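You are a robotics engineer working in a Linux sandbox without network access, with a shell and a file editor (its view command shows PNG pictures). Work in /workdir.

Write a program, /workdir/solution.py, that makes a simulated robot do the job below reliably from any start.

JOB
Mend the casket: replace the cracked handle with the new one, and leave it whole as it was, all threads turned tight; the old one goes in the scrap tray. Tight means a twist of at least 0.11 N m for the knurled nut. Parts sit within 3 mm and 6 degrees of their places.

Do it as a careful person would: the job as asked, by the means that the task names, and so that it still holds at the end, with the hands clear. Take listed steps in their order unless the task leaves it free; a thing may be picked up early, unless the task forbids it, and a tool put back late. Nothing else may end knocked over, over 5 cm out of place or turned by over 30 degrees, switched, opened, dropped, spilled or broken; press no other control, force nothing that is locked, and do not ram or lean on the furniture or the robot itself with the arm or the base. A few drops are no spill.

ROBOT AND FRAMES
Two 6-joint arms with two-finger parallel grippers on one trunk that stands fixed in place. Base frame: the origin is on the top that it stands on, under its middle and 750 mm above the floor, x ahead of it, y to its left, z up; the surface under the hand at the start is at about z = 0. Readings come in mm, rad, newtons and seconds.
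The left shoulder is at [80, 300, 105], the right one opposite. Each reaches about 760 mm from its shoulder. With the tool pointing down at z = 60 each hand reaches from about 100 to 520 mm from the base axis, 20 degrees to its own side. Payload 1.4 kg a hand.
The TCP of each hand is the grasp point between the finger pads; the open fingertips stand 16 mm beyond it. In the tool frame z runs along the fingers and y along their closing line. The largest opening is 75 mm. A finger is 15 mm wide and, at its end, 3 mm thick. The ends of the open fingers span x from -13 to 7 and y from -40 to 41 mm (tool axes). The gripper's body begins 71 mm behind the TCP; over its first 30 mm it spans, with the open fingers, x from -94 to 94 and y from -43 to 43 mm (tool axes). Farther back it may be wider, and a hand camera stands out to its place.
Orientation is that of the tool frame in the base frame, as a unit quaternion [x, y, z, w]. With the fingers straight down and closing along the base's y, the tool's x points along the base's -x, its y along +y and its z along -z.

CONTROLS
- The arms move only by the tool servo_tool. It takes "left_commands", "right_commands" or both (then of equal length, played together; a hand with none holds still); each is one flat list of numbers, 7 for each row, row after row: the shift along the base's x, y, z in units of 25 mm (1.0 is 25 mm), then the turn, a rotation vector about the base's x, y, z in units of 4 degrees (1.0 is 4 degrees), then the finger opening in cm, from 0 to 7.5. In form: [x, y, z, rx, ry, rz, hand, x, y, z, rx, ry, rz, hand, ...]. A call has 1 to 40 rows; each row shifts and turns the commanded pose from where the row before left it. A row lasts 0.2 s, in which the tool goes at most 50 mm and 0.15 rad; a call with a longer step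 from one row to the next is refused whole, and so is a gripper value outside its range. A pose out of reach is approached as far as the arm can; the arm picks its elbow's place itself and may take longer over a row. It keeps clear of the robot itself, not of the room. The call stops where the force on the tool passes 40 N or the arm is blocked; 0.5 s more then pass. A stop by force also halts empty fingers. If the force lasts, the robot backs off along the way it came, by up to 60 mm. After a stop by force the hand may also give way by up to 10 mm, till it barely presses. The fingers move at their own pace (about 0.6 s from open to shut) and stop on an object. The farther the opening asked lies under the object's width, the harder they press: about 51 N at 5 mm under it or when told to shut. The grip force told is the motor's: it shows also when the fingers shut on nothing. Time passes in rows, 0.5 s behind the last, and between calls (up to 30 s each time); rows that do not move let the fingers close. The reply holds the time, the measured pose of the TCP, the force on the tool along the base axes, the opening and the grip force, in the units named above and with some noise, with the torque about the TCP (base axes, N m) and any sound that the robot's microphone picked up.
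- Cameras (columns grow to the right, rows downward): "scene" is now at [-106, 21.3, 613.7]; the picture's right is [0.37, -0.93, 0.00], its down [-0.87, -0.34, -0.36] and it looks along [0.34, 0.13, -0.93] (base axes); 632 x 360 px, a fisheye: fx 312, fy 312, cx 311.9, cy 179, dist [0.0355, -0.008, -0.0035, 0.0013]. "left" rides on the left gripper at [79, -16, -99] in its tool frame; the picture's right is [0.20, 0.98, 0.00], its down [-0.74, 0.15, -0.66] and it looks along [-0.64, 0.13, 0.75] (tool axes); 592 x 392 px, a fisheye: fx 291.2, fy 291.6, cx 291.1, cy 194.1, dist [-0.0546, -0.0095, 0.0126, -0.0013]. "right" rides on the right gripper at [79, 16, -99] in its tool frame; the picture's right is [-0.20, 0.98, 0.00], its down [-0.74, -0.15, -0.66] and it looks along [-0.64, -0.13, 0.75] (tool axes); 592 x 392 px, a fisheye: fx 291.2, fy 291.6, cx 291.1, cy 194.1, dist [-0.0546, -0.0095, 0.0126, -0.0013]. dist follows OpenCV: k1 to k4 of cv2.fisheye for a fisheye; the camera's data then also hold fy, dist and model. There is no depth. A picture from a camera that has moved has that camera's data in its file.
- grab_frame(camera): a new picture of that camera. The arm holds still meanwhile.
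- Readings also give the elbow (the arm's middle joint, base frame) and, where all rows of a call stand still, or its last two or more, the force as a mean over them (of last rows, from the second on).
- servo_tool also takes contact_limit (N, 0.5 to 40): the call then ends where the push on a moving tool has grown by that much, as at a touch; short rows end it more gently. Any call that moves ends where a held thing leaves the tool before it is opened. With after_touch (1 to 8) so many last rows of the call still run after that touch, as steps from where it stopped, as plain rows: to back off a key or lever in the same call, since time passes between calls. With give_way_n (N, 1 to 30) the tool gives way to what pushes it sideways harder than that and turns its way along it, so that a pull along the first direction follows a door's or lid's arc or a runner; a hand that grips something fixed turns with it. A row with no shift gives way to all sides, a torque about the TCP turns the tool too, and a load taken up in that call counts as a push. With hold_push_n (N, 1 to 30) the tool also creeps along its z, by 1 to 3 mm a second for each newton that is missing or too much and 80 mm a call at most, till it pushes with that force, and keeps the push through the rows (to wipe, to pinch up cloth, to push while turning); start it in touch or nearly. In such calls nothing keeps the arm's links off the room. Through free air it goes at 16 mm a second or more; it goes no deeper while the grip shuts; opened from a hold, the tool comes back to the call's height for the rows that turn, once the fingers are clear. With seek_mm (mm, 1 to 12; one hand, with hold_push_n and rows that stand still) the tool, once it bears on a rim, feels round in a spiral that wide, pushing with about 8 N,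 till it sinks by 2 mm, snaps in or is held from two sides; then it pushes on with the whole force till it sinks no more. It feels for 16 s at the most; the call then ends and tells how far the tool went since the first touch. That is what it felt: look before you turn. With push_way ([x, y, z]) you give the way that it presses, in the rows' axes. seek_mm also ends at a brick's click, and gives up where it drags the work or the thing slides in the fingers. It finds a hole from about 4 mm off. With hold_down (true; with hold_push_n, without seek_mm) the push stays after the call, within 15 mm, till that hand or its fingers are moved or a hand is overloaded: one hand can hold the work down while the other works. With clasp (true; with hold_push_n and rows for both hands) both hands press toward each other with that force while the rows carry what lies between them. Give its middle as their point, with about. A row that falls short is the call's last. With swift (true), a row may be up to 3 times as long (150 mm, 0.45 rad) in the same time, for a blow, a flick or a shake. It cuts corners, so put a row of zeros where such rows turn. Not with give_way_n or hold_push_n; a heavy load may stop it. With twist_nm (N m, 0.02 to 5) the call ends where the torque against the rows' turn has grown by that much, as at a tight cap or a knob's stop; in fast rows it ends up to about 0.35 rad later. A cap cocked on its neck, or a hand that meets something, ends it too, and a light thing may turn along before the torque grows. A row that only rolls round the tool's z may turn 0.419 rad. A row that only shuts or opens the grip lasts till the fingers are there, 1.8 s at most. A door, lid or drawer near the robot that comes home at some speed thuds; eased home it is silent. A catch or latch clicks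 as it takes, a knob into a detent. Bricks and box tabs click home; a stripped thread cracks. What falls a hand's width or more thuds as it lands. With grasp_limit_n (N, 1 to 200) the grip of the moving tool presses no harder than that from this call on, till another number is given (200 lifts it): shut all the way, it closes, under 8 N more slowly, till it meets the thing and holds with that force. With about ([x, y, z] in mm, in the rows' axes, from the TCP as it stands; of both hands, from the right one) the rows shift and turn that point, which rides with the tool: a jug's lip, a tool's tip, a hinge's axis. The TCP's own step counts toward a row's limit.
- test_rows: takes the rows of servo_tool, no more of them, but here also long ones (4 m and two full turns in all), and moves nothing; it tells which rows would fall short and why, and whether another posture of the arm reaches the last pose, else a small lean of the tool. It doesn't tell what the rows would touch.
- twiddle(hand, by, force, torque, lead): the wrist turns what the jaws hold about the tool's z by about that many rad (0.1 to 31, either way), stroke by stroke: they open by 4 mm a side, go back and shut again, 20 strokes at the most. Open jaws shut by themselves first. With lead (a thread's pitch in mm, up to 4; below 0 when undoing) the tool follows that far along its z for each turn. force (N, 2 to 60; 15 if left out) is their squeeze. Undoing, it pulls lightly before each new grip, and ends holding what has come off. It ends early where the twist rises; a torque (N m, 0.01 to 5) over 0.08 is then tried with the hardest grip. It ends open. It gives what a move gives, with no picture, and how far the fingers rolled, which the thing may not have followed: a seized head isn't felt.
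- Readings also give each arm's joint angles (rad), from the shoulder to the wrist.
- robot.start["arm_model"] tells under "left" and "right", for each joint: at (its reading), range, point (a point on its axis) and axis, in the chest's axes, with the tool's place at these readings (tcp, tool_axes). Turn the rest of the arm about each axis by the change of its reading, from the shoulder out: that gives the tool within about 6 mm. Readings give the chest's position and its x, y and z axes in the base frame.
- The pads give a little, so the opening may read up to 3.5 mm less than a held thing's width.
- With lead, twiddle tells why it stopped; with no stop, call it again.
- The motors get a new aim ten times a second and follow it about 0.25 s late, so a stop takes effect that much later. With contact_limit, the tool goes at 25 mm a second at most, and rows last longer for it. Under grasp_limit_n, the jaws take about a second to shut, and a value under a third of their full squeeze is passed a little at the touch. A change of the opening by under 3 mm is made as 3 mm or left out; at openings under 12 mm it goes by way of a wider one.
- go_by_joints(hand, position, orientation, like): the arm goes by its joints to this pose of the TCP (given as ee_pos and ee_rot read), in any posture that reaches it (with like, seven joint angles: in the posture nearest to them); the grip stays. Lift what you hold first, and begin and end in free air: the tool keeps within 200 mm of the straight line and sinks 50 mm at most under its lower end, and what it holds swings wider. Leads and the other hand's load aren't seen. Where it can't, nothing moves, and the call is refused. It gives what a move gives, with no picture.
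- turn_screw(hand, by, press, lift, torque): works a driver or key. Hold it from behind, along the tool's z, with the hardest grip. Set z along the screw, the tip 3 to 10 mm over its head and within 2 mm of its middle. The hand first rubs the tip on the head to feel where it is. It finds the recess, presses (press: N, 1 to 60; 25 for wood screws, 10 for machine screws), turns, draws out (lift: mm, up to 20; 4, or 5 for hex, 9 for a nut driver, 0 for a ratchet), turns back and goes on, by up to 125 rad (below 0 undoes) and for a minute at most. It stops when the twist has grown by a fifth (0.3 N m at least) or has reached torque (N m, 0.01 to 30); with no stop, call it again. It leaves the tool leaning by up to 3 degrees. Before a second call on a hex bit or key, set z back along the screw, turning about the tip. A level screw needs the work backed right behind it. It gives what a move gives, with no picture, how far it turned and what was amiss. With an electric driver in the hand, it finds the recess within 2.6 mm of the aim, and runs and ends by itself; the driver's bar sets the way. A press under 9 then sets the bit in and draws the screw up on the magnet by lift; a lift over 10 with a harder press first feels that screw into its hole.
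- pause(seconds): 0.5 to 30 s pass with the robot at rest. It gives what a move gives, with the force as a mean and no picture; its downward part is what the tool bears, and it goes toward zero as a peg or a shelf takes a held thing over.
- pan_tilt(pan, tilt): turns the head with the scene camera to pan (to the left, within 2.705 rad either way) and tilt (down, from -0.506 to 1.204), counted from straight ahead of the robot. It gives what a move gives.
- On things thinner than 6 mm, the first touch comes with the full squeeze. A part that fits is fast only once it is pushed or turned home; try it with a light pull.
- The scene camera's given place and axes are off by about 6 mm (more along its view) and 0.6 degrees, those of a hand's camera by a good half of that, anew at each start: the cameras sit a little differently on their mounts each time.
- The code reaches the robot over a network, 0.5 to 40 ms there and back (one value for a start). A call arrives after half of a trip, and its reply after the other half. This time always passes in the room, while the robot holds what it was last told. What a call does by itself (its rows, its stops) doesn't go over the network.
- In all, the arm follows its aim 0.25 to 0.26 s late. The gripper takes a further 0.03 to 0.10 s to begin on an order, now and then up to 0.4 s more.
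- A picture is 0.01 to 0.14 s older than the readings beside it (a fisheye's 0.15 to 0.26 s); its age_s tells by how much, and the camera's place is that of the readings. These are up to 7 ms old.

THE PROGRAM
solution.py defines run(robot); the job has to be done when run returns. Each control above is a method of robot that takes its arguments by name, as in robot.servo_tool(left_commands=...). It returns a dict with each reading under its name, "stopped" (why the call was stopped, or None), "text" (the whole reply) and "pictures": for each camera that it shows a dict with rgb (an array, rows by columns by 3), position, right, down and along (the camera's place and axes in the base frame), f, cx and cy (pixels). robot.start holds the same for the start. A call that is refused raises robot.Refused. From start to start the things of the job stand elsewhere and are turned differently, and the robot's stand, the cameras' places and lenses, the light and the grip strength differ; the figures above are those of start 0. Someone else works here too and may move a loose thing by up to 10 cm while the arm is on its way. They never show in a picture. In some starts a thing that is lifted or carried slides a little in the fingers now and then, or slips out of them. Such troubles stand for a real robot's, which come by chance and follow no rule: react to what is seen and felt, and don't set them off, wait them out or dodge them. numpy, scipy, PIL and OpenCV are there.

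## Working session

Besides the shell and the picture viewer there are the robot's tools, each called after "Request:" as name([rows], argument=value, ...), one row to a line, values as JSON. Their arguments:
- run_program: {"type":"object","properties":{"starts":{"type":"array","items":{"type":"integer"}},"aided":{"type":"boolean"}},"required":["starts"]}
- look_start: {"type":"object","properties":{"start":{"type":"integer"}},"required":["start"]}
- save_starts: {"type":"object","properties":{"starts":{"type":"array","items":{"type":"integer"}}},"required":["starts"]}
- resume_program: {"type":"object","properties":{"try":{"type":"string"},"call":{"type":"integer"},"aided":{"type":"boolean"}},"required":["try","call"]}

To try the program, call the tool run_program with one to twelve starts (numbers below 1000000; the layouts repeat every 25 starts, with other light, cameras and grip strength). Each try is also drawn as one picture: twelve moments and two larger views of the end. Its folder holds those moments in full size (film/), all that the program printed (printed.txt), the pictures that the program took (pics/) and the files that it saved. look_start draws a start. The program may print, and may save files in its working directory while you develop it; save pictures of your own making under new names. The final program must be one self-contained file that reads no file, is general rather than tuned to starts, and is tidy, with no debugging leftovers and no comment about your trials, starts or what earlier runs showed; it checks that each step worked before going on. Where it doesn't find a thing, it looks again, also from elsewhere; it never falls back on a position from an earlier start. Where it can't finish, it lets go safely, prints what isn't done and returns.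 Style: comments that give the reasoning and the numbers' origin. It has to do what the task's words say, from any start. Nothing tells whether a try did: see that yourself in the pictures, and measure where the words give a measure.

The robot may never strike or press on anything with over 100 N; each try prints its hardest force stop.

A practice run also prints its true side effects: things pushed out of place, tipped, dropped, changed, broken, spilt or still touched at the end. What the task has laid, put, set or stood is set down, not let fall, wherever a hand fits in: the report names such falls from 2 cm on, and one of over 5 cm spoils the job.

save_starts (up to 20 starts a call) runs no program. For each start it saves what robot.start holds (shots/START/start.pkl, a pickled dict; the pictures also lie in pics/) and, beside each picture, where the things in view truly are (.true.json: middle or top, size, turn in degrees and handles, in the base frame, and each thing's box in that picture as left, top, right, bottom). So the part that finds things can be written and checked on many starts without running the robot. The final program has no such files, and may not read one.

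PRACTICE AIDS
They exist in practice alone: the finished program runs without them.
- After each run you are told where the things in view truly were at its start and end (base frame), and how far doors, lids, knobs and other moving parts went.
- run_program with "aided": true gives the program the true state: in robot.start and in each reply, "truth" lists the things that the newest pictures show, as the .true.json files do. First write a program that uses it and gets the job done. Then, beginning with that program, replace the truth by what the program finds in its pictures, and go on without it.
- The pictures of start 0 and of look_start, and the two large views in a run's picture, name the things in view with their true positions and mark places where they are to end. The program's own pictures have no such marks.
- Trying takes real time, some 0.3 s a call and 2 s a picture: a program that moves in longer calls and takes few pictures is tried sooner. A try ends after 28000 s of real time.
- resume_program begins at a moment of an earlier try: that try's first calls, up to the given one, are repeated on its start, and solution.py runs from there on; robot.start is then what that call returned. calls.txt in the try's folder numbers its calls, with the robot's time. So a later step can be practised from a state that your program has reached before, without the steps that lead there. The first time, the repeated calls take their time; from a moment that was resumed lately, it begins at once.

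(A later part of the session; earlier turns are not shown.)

View /workdir/pics/m0.png

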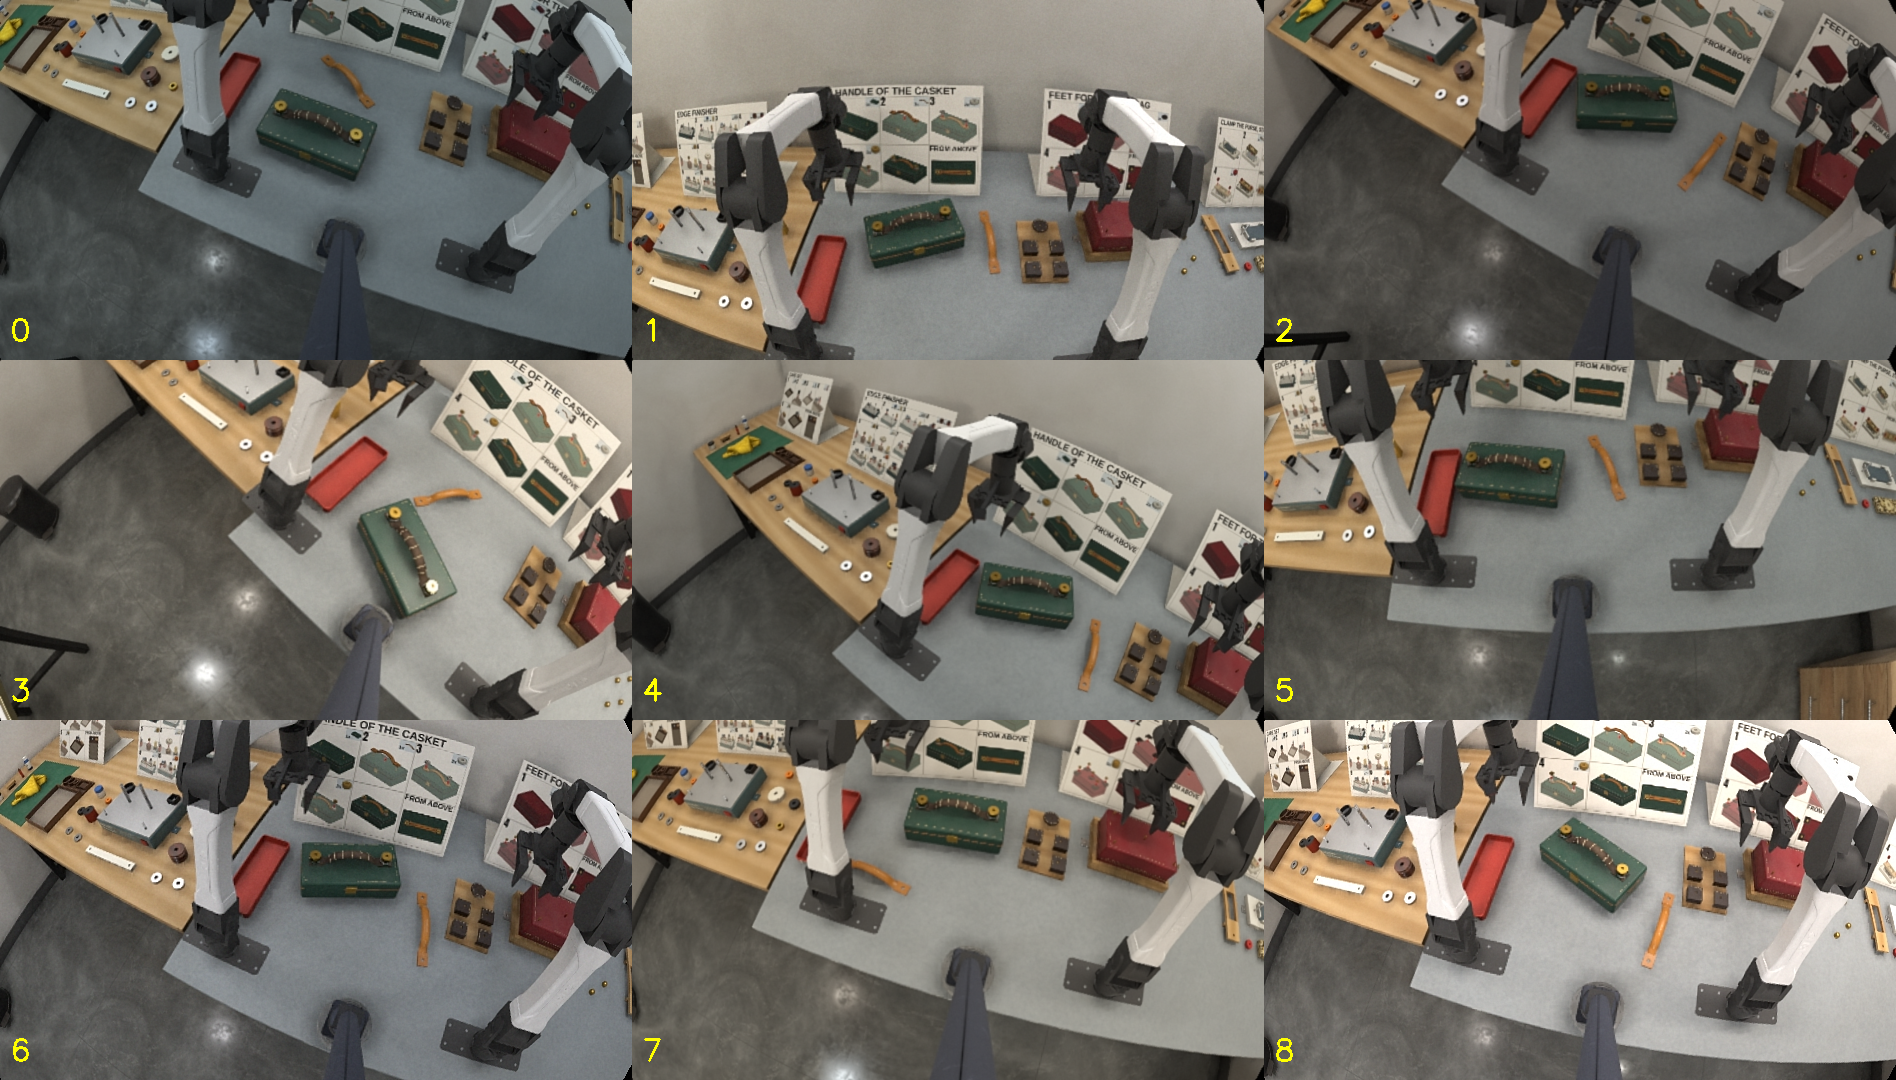

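View /workdir/pics/m1.png

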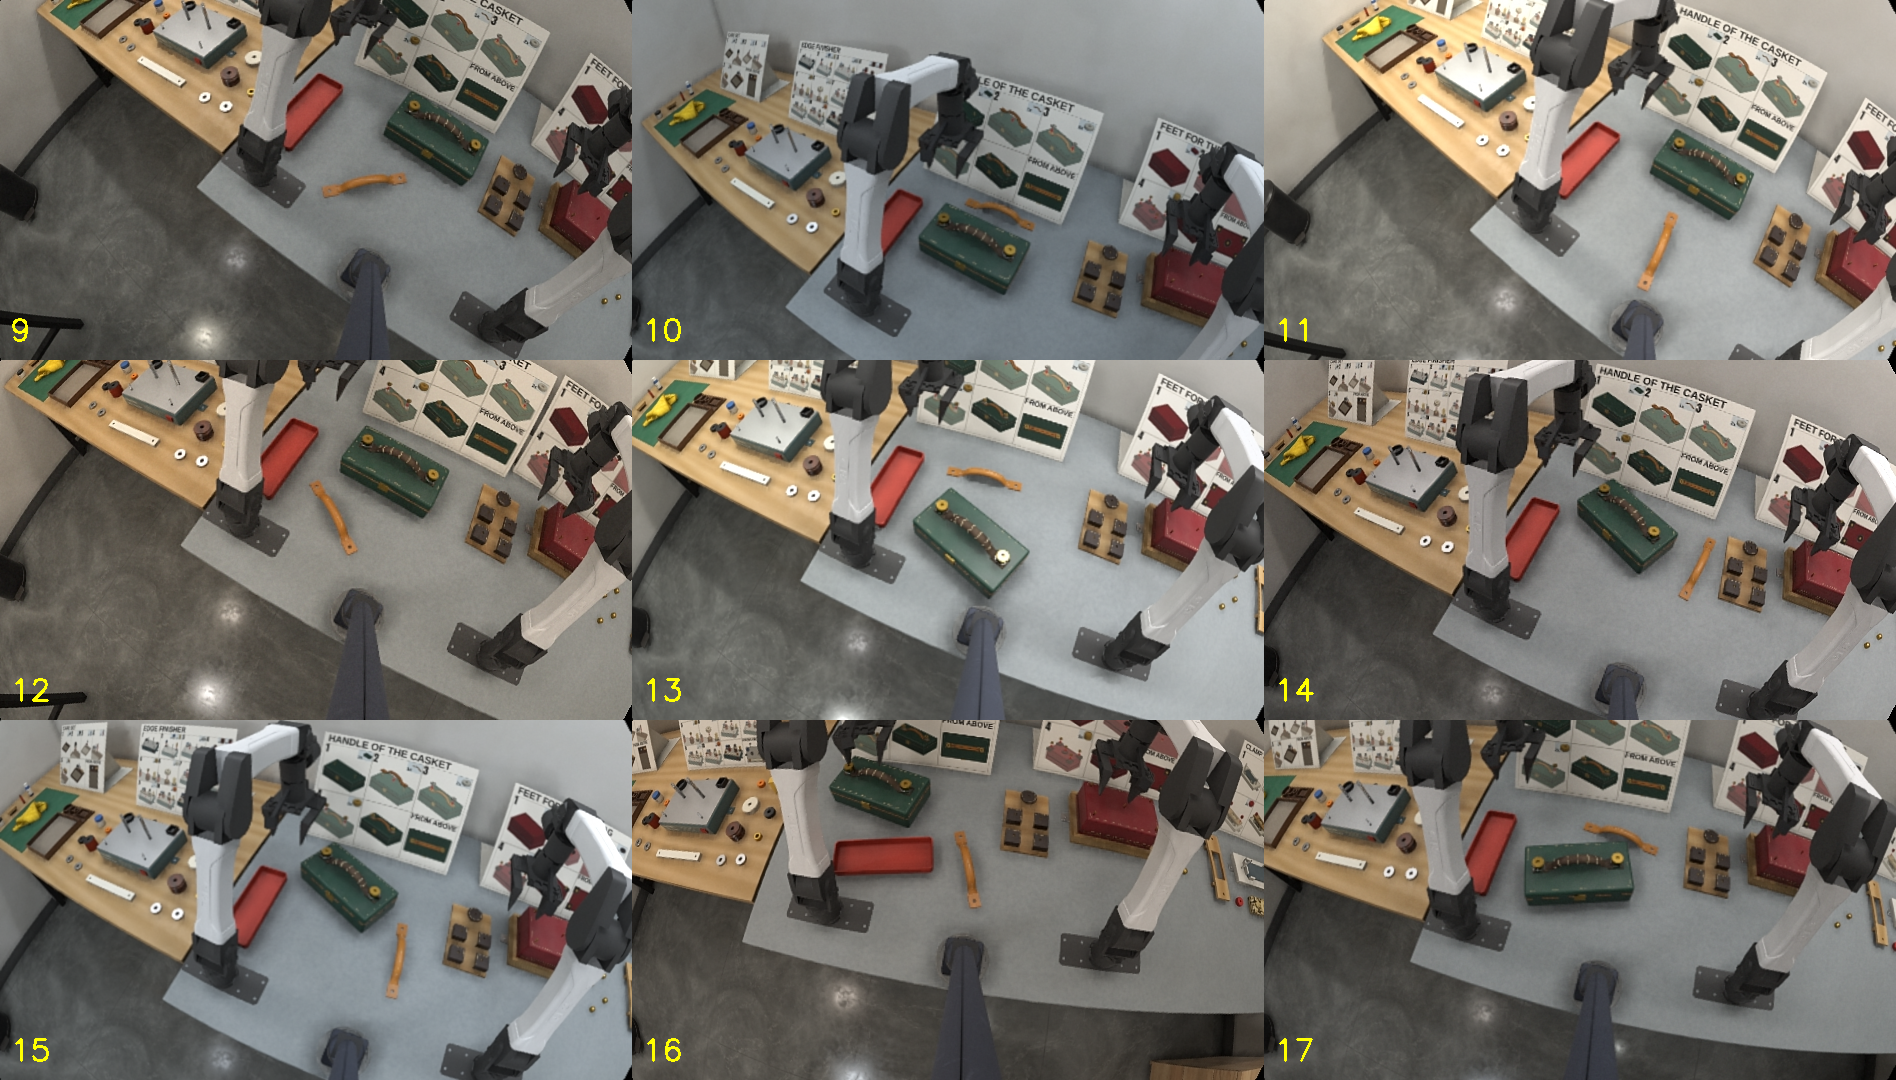

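View /workdir/pics/m2.png

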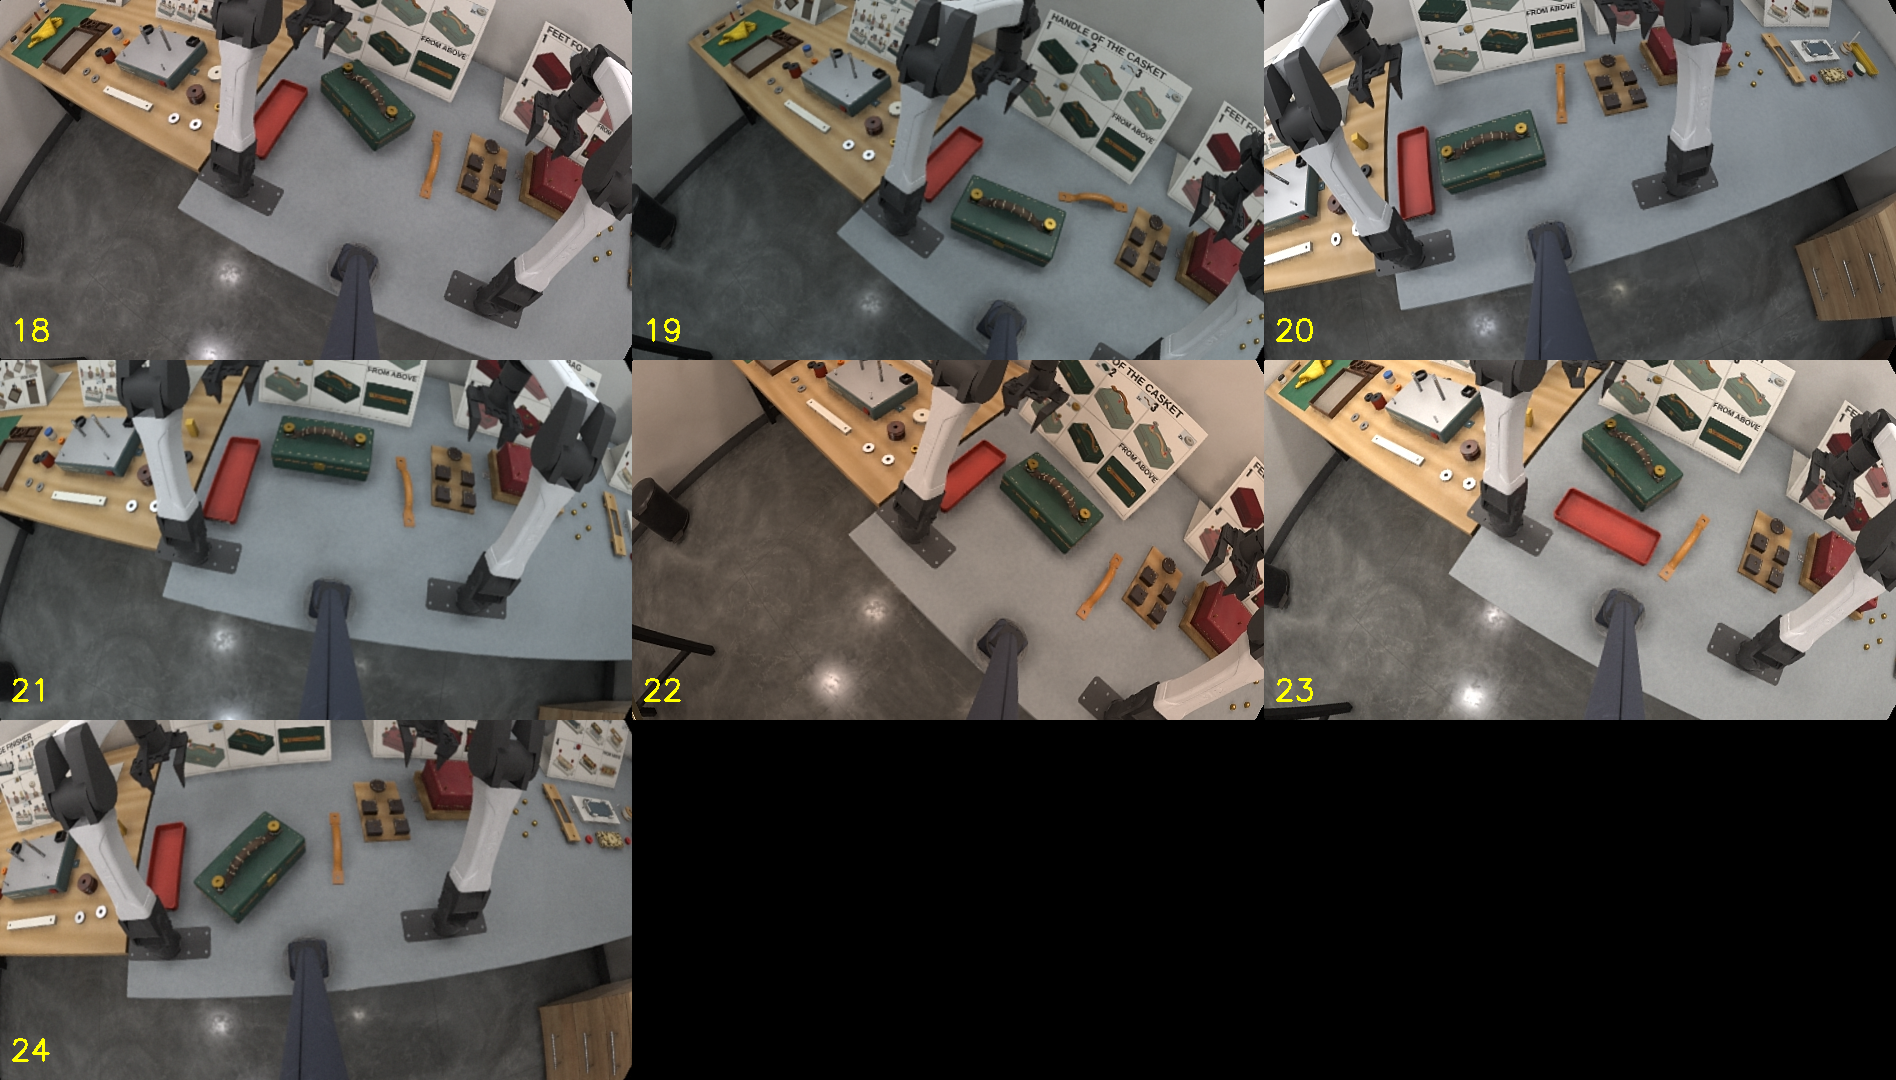

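```bash
cd /workdir; cat > solution.py <<'EOF'
import numpy as np, cv2
from scipy.spatial.transform import Rotation as Rot
DOWN=Rot.from_quat([0,1,0,0])
def run(robot):
    st=robot.start
    cmd={'left':(np.array(st['left_ee_pos']),Rot.from_quat(st['left_ee_rot']))}
    def go(p,R,w=7.5,h='left'):
        p0,R0=cmd[h]
        d=np.array(p,float)-p0; rv=(R*R0.inv()).as_rotvec()
        n=int(max(np.linalg.norm(d)/30,np.linalg.norm(rv)/0.12))+1
        rows=[*(d/n/25),*(np.degrees(rv)/n/4),w]*n
        r=robot.servo_tool(**{h+'_commands':[float(x) for x in rows]})
        cmd[h]=(np.array(p,float),R)
        print(r['text']); print(r.keys(), r['pictures'].keys())
        return r
    def shot(c):
        r=robot.grab_frame(camera=c); print(r['text']); print(r.keys()); print(r.get('truth'))
    go([397,294,200],DOWN)
    go([380,200,200],Rot.from_euler('y',-35,degrees=True)*DOWN); shot('left')
    go([380,100,200],Rot.from_euler('y',-35,degrees=True)*DOWN); shot('left')
    go([400,200,120],Rot.from_euler('y',-25,degrees=True)*DOWN); shot('left')
    go([400,100,120],Rot.from_euler('y',-25,degrees=True)*DOWN); shot('left')
    go([300,200,200],DOWN)
    go([205,202,160],DOWN); shot('left')
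    go([205,202,115],DOWN); shot('left')
    go([205,122,160],DOWN); shot('left')
    go([199,42,115],DOWN); shot('left')
    go([199,42,200],DOWN)
    r=robot.pan_tilt(pan=0.2,tilt=1.1); print(r['text']); print(r['pictures'].keys())
EOF
```

```text
(no output)
```

Request:
run_program(starts=[0], aided=true)

```text
start 0: the program ran to its end; ended at 16 s after 20 calls; force stops 0; side effects: none; picture: runs/003_start0/film.png
truly, at the start (base frame, mm): green casket middle [201.0, 122.0, 42.0], turned -92.0 degrees; new handle middle [387.0, 112.0, 18.0], turned 56.0 degrees; knurled nut middle [205.0, 202.0, 81.0], turned -92.0 degrees; knurled nut middle [199.0, 42.0, 81.0], turned -92.0 degrees; cracked handle middle [202.0, 122.0, 79.0], turned -92.0 degrees; scrap tray top [245.0, 367.0, 4.0], turned -90.0 degrees; red box bag middle [395.0, -380.0, 56.0], turned -90.0 degrees; corner guard middle [352.0, -188.0, 21.0], turned 180.0 degrees; leather rosette middle [417.0, -155.0, 27.0], turned -90.0 degrees; corner guard middle [292.0, -188.0, 21.0], turned 180.0 degrees; peg board middle [357.0, -155.0, 15.0], turned -90.0 degrees; scrap tray middle [245.0, 367.0, 13.0], turned -90.0 degrees; corner guard middle [352.0, -122.0, 21.0], turned 90.0 degrees; corner guard middle [292.0, -122.0, 21.0], turned 90.0 degrees; beeswax stick middle [370.0, 520.0, 28.0], turned -82.0 degrees; leaflet middle [639.0, -380.0, 133.0], turned -90.0 degrees
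truly, at the end (base frame, mm): green casket middle [195.0, 83.0, 42.0], turned -92.0 degrees; new handle middle [387.0, 112.0, 18.0], turned 56.0 degrees; handle collar middle [198.0, 163.0, 71.0], turned -92.0 degrees; handle collar middle [194.0, 3.0, 71.0], turned -92.0 degrees; knurled nut middle [198.0, 163.0, 81.0], turned -92.0 degrees; knurled nut middle [194.0, 3.0, 81.0], turned -92.0 degrees; cracked handle middle [196.0, 83.0, 79.0], turned -92.0 degrees; scrap tray top [245.0, 367.0, 4.0], turned -90.0 degrees; red box bag middle [395.0, -380.0, 56.0], turned -90.0 degrees; corner guard middle [352.0, -188.0, 21.0], turned 180.0 degrees; leather rosette middle [417.0, -155.0, 27.0], turned -90.0 degrees; corner guard middle [292.0, -188.0, 21.0], turned 180.0 degrees; peg board middle [357.0, -155.0, 15.0], turned -90.0 degrees; corner guard middle [352.0, -122.0, 21.0], turned 90.0 degrees; corner guard middle [292.0, -122.0, 21.0], turned 90.0 degrees; leaflet middle [639.0, -380.0, 133.0], turned -90.0 degrees
0, -155.0, 15.0], 'size': [112.0, 180.0, 29.0], 'yaw': -90.0, 'tilt': 0, 'foot_top_z': [0.0, 29.0]}, {'name': 'corner guard', 'centre': [352.0, -122.0, 21.0], 'size': [35.0, 35.0, 18.0], 'yaw': 90.0, 'tilt': 0, 'foot_top_z': [12.0, 30.0]}, {'name': 'corner guard', 'centre': [292.0, -122.0, 21.0], 'size': [35.0, 35.0, 18.0], 'yaw': 90.0, 'tilt': 0, 'foot_top_z': [12.0, 30.0]}, {'name': 'leaflet', 'centre': [639.0, -380.0, 133.0], 'size': [420.0, 193.0, 265.0], 'yaw': -90.0, 'tilt': 0, 'foot_top_z': [0.0, 265.0]}]
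time_s: 14.8
left_ee_pos: [202.7, 41.7, 147.1]
left_ee_rot: [0.004, 1.0, -0.007, 0.013]
left_ft_force: [-0.3, 1.8, -1.3]
left_moment: [0.03, -0.1, -0.06]
left_gripper_width: 75.0
left_grip_force: 0.0
left_joint angles: [0.953, 0.157, 0.0, 1.564, 1.395, 1.585, 0.946]
left_elbow: [95.0, 250.0, 365.9]
right_ee_pos: [398.3, -293.8, 124.8]
right_ee_rot: [0.0, 1.0, 0.005, -0.004]
right_ft_force: [0.0, 0.0, -0.1]
right_moment: [-0.02, 0.01, -0.04]
right_gripper_width: 75.0
right_grip_force: 0.1
right_joint angles: [0.012, 0.442, 0.0, 1.286, 1.422, 1.56, 0.012]
right_elbow: [192.8, -298.0, 344.2]
left joints allow a turn about the tool's z of: [3.142, -1.047]
chest position: [0.0, 0.0, 105.1]
chest axes: [[1.0, 0.0, 0.0], [0.0, 1.0, 0.0], [0.0, 0.0, 1.0]]
head pan, tilt: [0.375, 1.201]
dict_keys(['stopped', 'text', 'time_s', 'left_ee_pos', 'left_ee_rot', 'left_ft_force', 'left_moment', 'left_gripper_width', 'left_grip_force', 'left_joint angles', 'left_elbow', 'right_ee_pos', 'right_ee_rot', 'right_ft_force', 'right_moment', 'right_gripper_width', 'right_grip_force', 'right_joint angles', 'right_elbow', "left joints allow a turn about the tool's z of", 'chest position', 'chest axes', 'head pan, tilt', 'truth', 'pictures']) dict_keys([])
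time_s: 16.0
left_ee_pos: [198.1, 46.2, 148.6]
left_ee_rot: [0.002, 1.0, 0.003, 0.003]
left_ft_force: [-1.9, 4.1, -3.2]
left_moment: [0.0, -0.01, -0.08]
left_gripper_width: 75.0
left_grip_force: 0.1
left_joint angles: [0.953, 0.157, 0.0, 1.562, 1.422, 1.58, 0.949]
left_elbow: [95.0, 250.0, 365.9]
right_ee_pos: [398.3, -293.8, 124.8]
right_ee_rot: [0.0, 1.0, 0.005, -0.004]
right_ft_force: [0.1, 0.0, 0.0]
right_moment: [-0.01, -0.03, 0.0]
right_gripper_width: 75.0
right_grip_force: 0.0
right_joint angles: [0.012, 0.442, 0.0, 1.286, 1.422, 1.56, 0.012]
right_elbow: [192.8, -298.0, 344.2]
chest position: [0.0, 0.0, 105.1]
chest axes: [[1.0, 0.0, 0.0], [0.0, 1.0, 0.0], [0.0, 0.0, 1.0]]
head pan, tilt: [0.202, 1.1]
dict_keys([])
```

```bash
cd /workdir/runs/003_start0; ls . pics film; cat calls.txt; grep -v "^\[{" printed.txt | grep -E "time_s:|left_ee|stopp|Stop|left_ft|allow|short|note|reach" | grep -v dict_keys | head -120
```

```text
.:
calls.txt
film
film.png
pics
printed.txt
solution.py

film:
00_0s.png
01_0s.png
02_6s.png
03_6s.png
04_6s.png
05_6s.png
06_11s.png
07_11s.png
08_11s.png
09_11s.png
10_16s.png
11_16s.png

pics:
000_left.json
000_left.png
000_right.json
000_right.png
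000_scene.json
000_scene.png
003_left.json
003_left.png
005_left.json
005_left.png
008_left.json
008_left.png
010_left.json
010_left.png
013_left.json
013_left.png
016_left.json
016_left.png
018_left.json
018_left.png
020_left.json
020_left.png
1 1.0 s servo_tool
2 2.7 s servo_tool
3 2.7 s grab_frame
4 4.0 s servo_tool
5 4.0 s grab_frame
6 5.6 s servo_tool
7 5.6 s grab_frame
8 7.0 s servo_tool
9 7.0 s grab_frame
10 8.8 s servo_tool
11 10.1 s servo_tool
12 10.1 s grab_frame
13 11.0 s servo_tool
14 11.0 s grab_frame
15 12.4 s servo_tool
16 12.4 s grab_frame
17 13.7 s servo_tool
18 13.7 s grab_frame
19 14.8 s servo_tool
20 16.0 s pan_tilt
time_s: 1.0
left_ee_pos: [398.1, 294.1, 152.6]
left_ee_rot: [-0.003, 1.0, -0.006, 0.008]
left_ft_force: [-5.5, -0.2, -3.7]
left hand out of reach, approached as far as the arm can: row 2 (row 2: joint 4 at its end (1 is at the shoulder); short by 20.0 mm and 0.0 rad)
left joints allow a turn about the tool's z of: [2.094, -2.094]
time_s: 2.7
left_ee_pos: [374.8, 202.5, 148.7]
left_ee_rot: [0.015, 0.961, -0.005, 0.275]
left_ft_force: [3.3, -1.1, 2.9]
left joints allow a turn about the tool's z of: [2.443, -1.745]
time_s: 4.0
left_ee_pos: [378.7, 104.6, 152.3]
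left_ee_rot: [0.013, 0.953, -0.013, 0.301]
left_ft_force: [-3.8, 3.3, -4.1]
left joints allow a turn about the tool's z of: [2.793, -1.396]
time_s: 5.6
left_ee_pos: [396.1, 204.2, 78.9]
left_ee_rot: [-0.014, 0.975, 0.003, 0.221]
left_ft_force: [0.4, -0.2, 1.3]
left joints allow a turn about the tool's z of: [2.443, -1.745]
time_s: 7.0
left_ee_pos: [395.9, 102.4, 72.0]
left_ee_rot: [0.009, 0.976, -0.012, 0.219]
left_ft_force: [-5.6, 3.9, -2.5]
left joints allow a turn about the tool's z of: [2.618, -1.571]
time_s: 8.8
left_ee_pos: [305.5, 200.4, 143.1]
left_ee_rot: [-0.013, 1.0, 0.007, 0.003]
left_ft_force: [-0.6, -0.4, -2.8]
left joints allow a turn about the tool's z of: [2.443, -1.745]
time_s: 10.1
left_ee_pos: [205.1, 208.8, 115.8]
left_ee_rot: [0.008, 1.0, 0.006, -0.007]
left_ft_force: [2.8, 0.9, 2.3]
left joints allow a turn about the tool's z of: [2.793, -1.571]
time_s: 11.0
left_ee_pos: [202.0, 208.2, 95.4]
left_ee_rot: [0.0, 1.0, -0.004, 0.009]
left_ft_force: [1.4, 7.0, 25.8]
left joints allow a turn about the tool's z of: [2.793, -1.571]
time_s: 12.4
left_ee_pos: [197.6, 156.0, 112.4]
left_ee_rot: [0.021, 0.998, 0.059, -0.002]
left_ft_force: [-1.7, 6.5, 2.5]
left joints allow a turn about the tool's z of: [2.967, -1.222]
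time_s: 13.7
left_ee_pos: [194.3, 127.2, 118.5]
left_ee_rot: [0.025, 0.991, 0.129, 0.01]
left_ft_force: [5.3, 19.6, 31.8]
left joints allow a turn about the tool's z of: [3.142, -1.047]
time_s: 14.8
left_ee_pos: [202.7, 41.7, 147.1]
left_ee_rot: [0.004, 1.0, -0.007, 0.013]
left_ft_force: [-0.3, 1.8, -1.3]
left joints allow a turn about the tool's z of: [3.142, -1.047]
time_s: 16.0
left_ee_pos: [198.1, 46.2, 148.6]
left_ee_rot: [0.002, 1.0, 0.003, 0.003]
left_ft_force: [-1.9, 4.1, -3.2]
```

View /workdir/runs/003_start0/film.png

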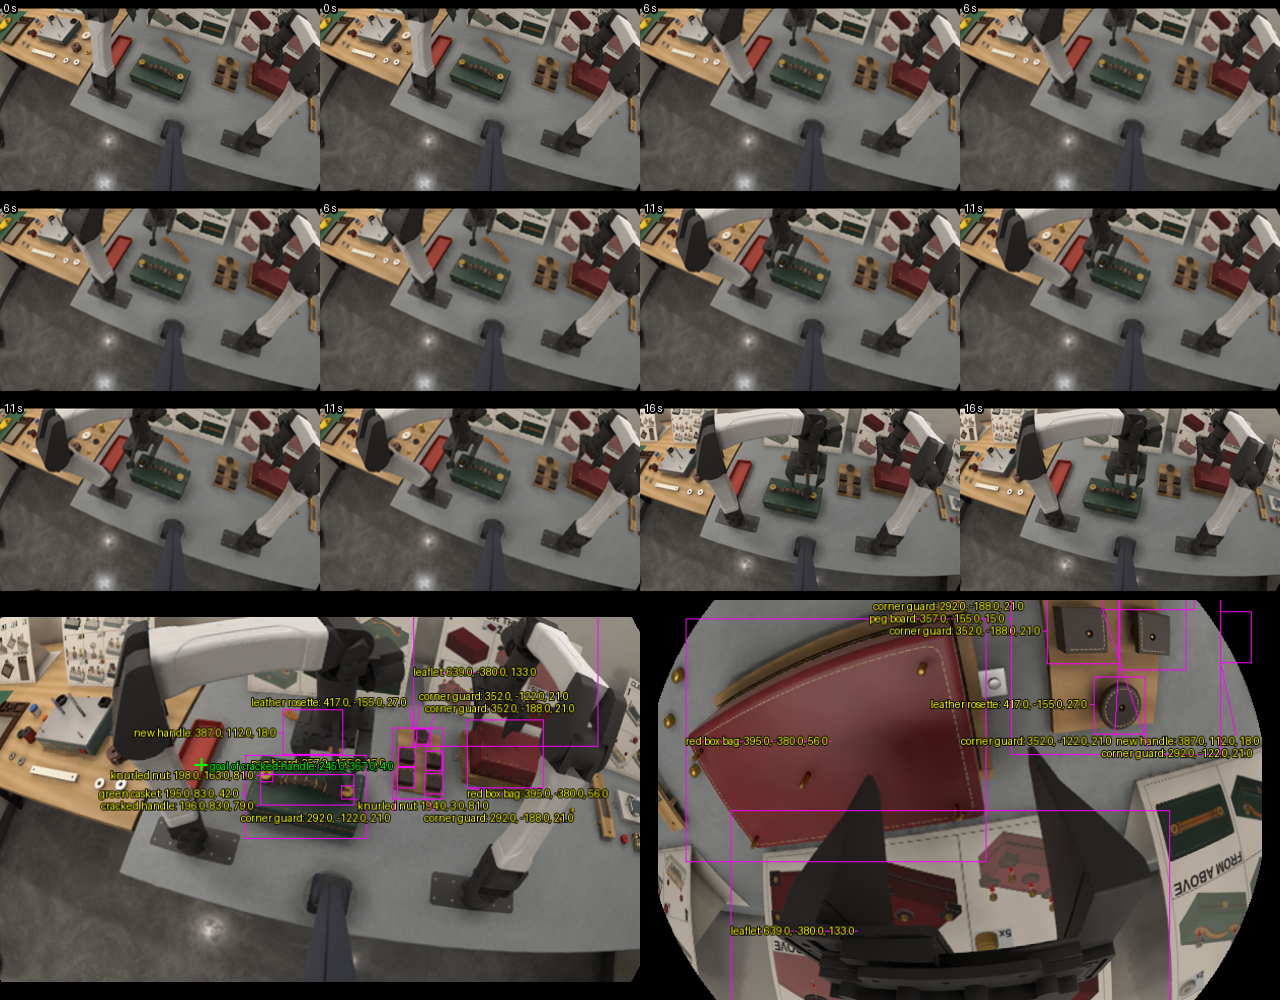

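```bash
cd /workdir; cat > mont.py <<'EOF'
import sys,cv2,numpy as np,os
# usage: mont.py out cols scale [rot] files...
out=sys.argv[1]; cols=int(sys.argv[2]); sc=float(sys.argv[3]); fs=sys.argv[4:]
rot=False
if fs[0]=='rot': rot=True; fs=fs[1:]
ims=[]
for f in fs:
    im=cv2.imread(f)
    if rot: im=im[::-1,::-1].copy()
    im=cv2.resize(im,None,fx=sc,fy=sc,interpolation=cv2.INTER_CUBIC if sc>1 else cv2.INTER_AREA)
    cv2.putText(im,os.path.basename(f)[:-4],(5,18),0,0.55,(0,255,255),1)
    ims.append(im)
H=max(i.shape[0] for i in ims); W=max(i.shape[1] for i in ims)
ims=[cv2.copyMakeBorder(i,0,H-i.shape[0],0,W-i.shape[1],0) for i in ims]
while len(ims)%cols: ims.append(ims[0]*0)
cv2.imwrite(out,np.vstack([np.hstack(ims[i:i+cols]) for i in range(0,len(ims),cols)]))
EOF
P=runs/003_start0/pics; python3 mont.py pics/a.png 2 1.5 rot $P/003_left.png $P/005_left.png $P/008_left.png $P/010_left.png;  python3 mont.py pics/b.png 2 1.5 $P/013_left.png $P/016_left.png $P/018_left.png $P/020_left.png
```

```text
(no output)
```

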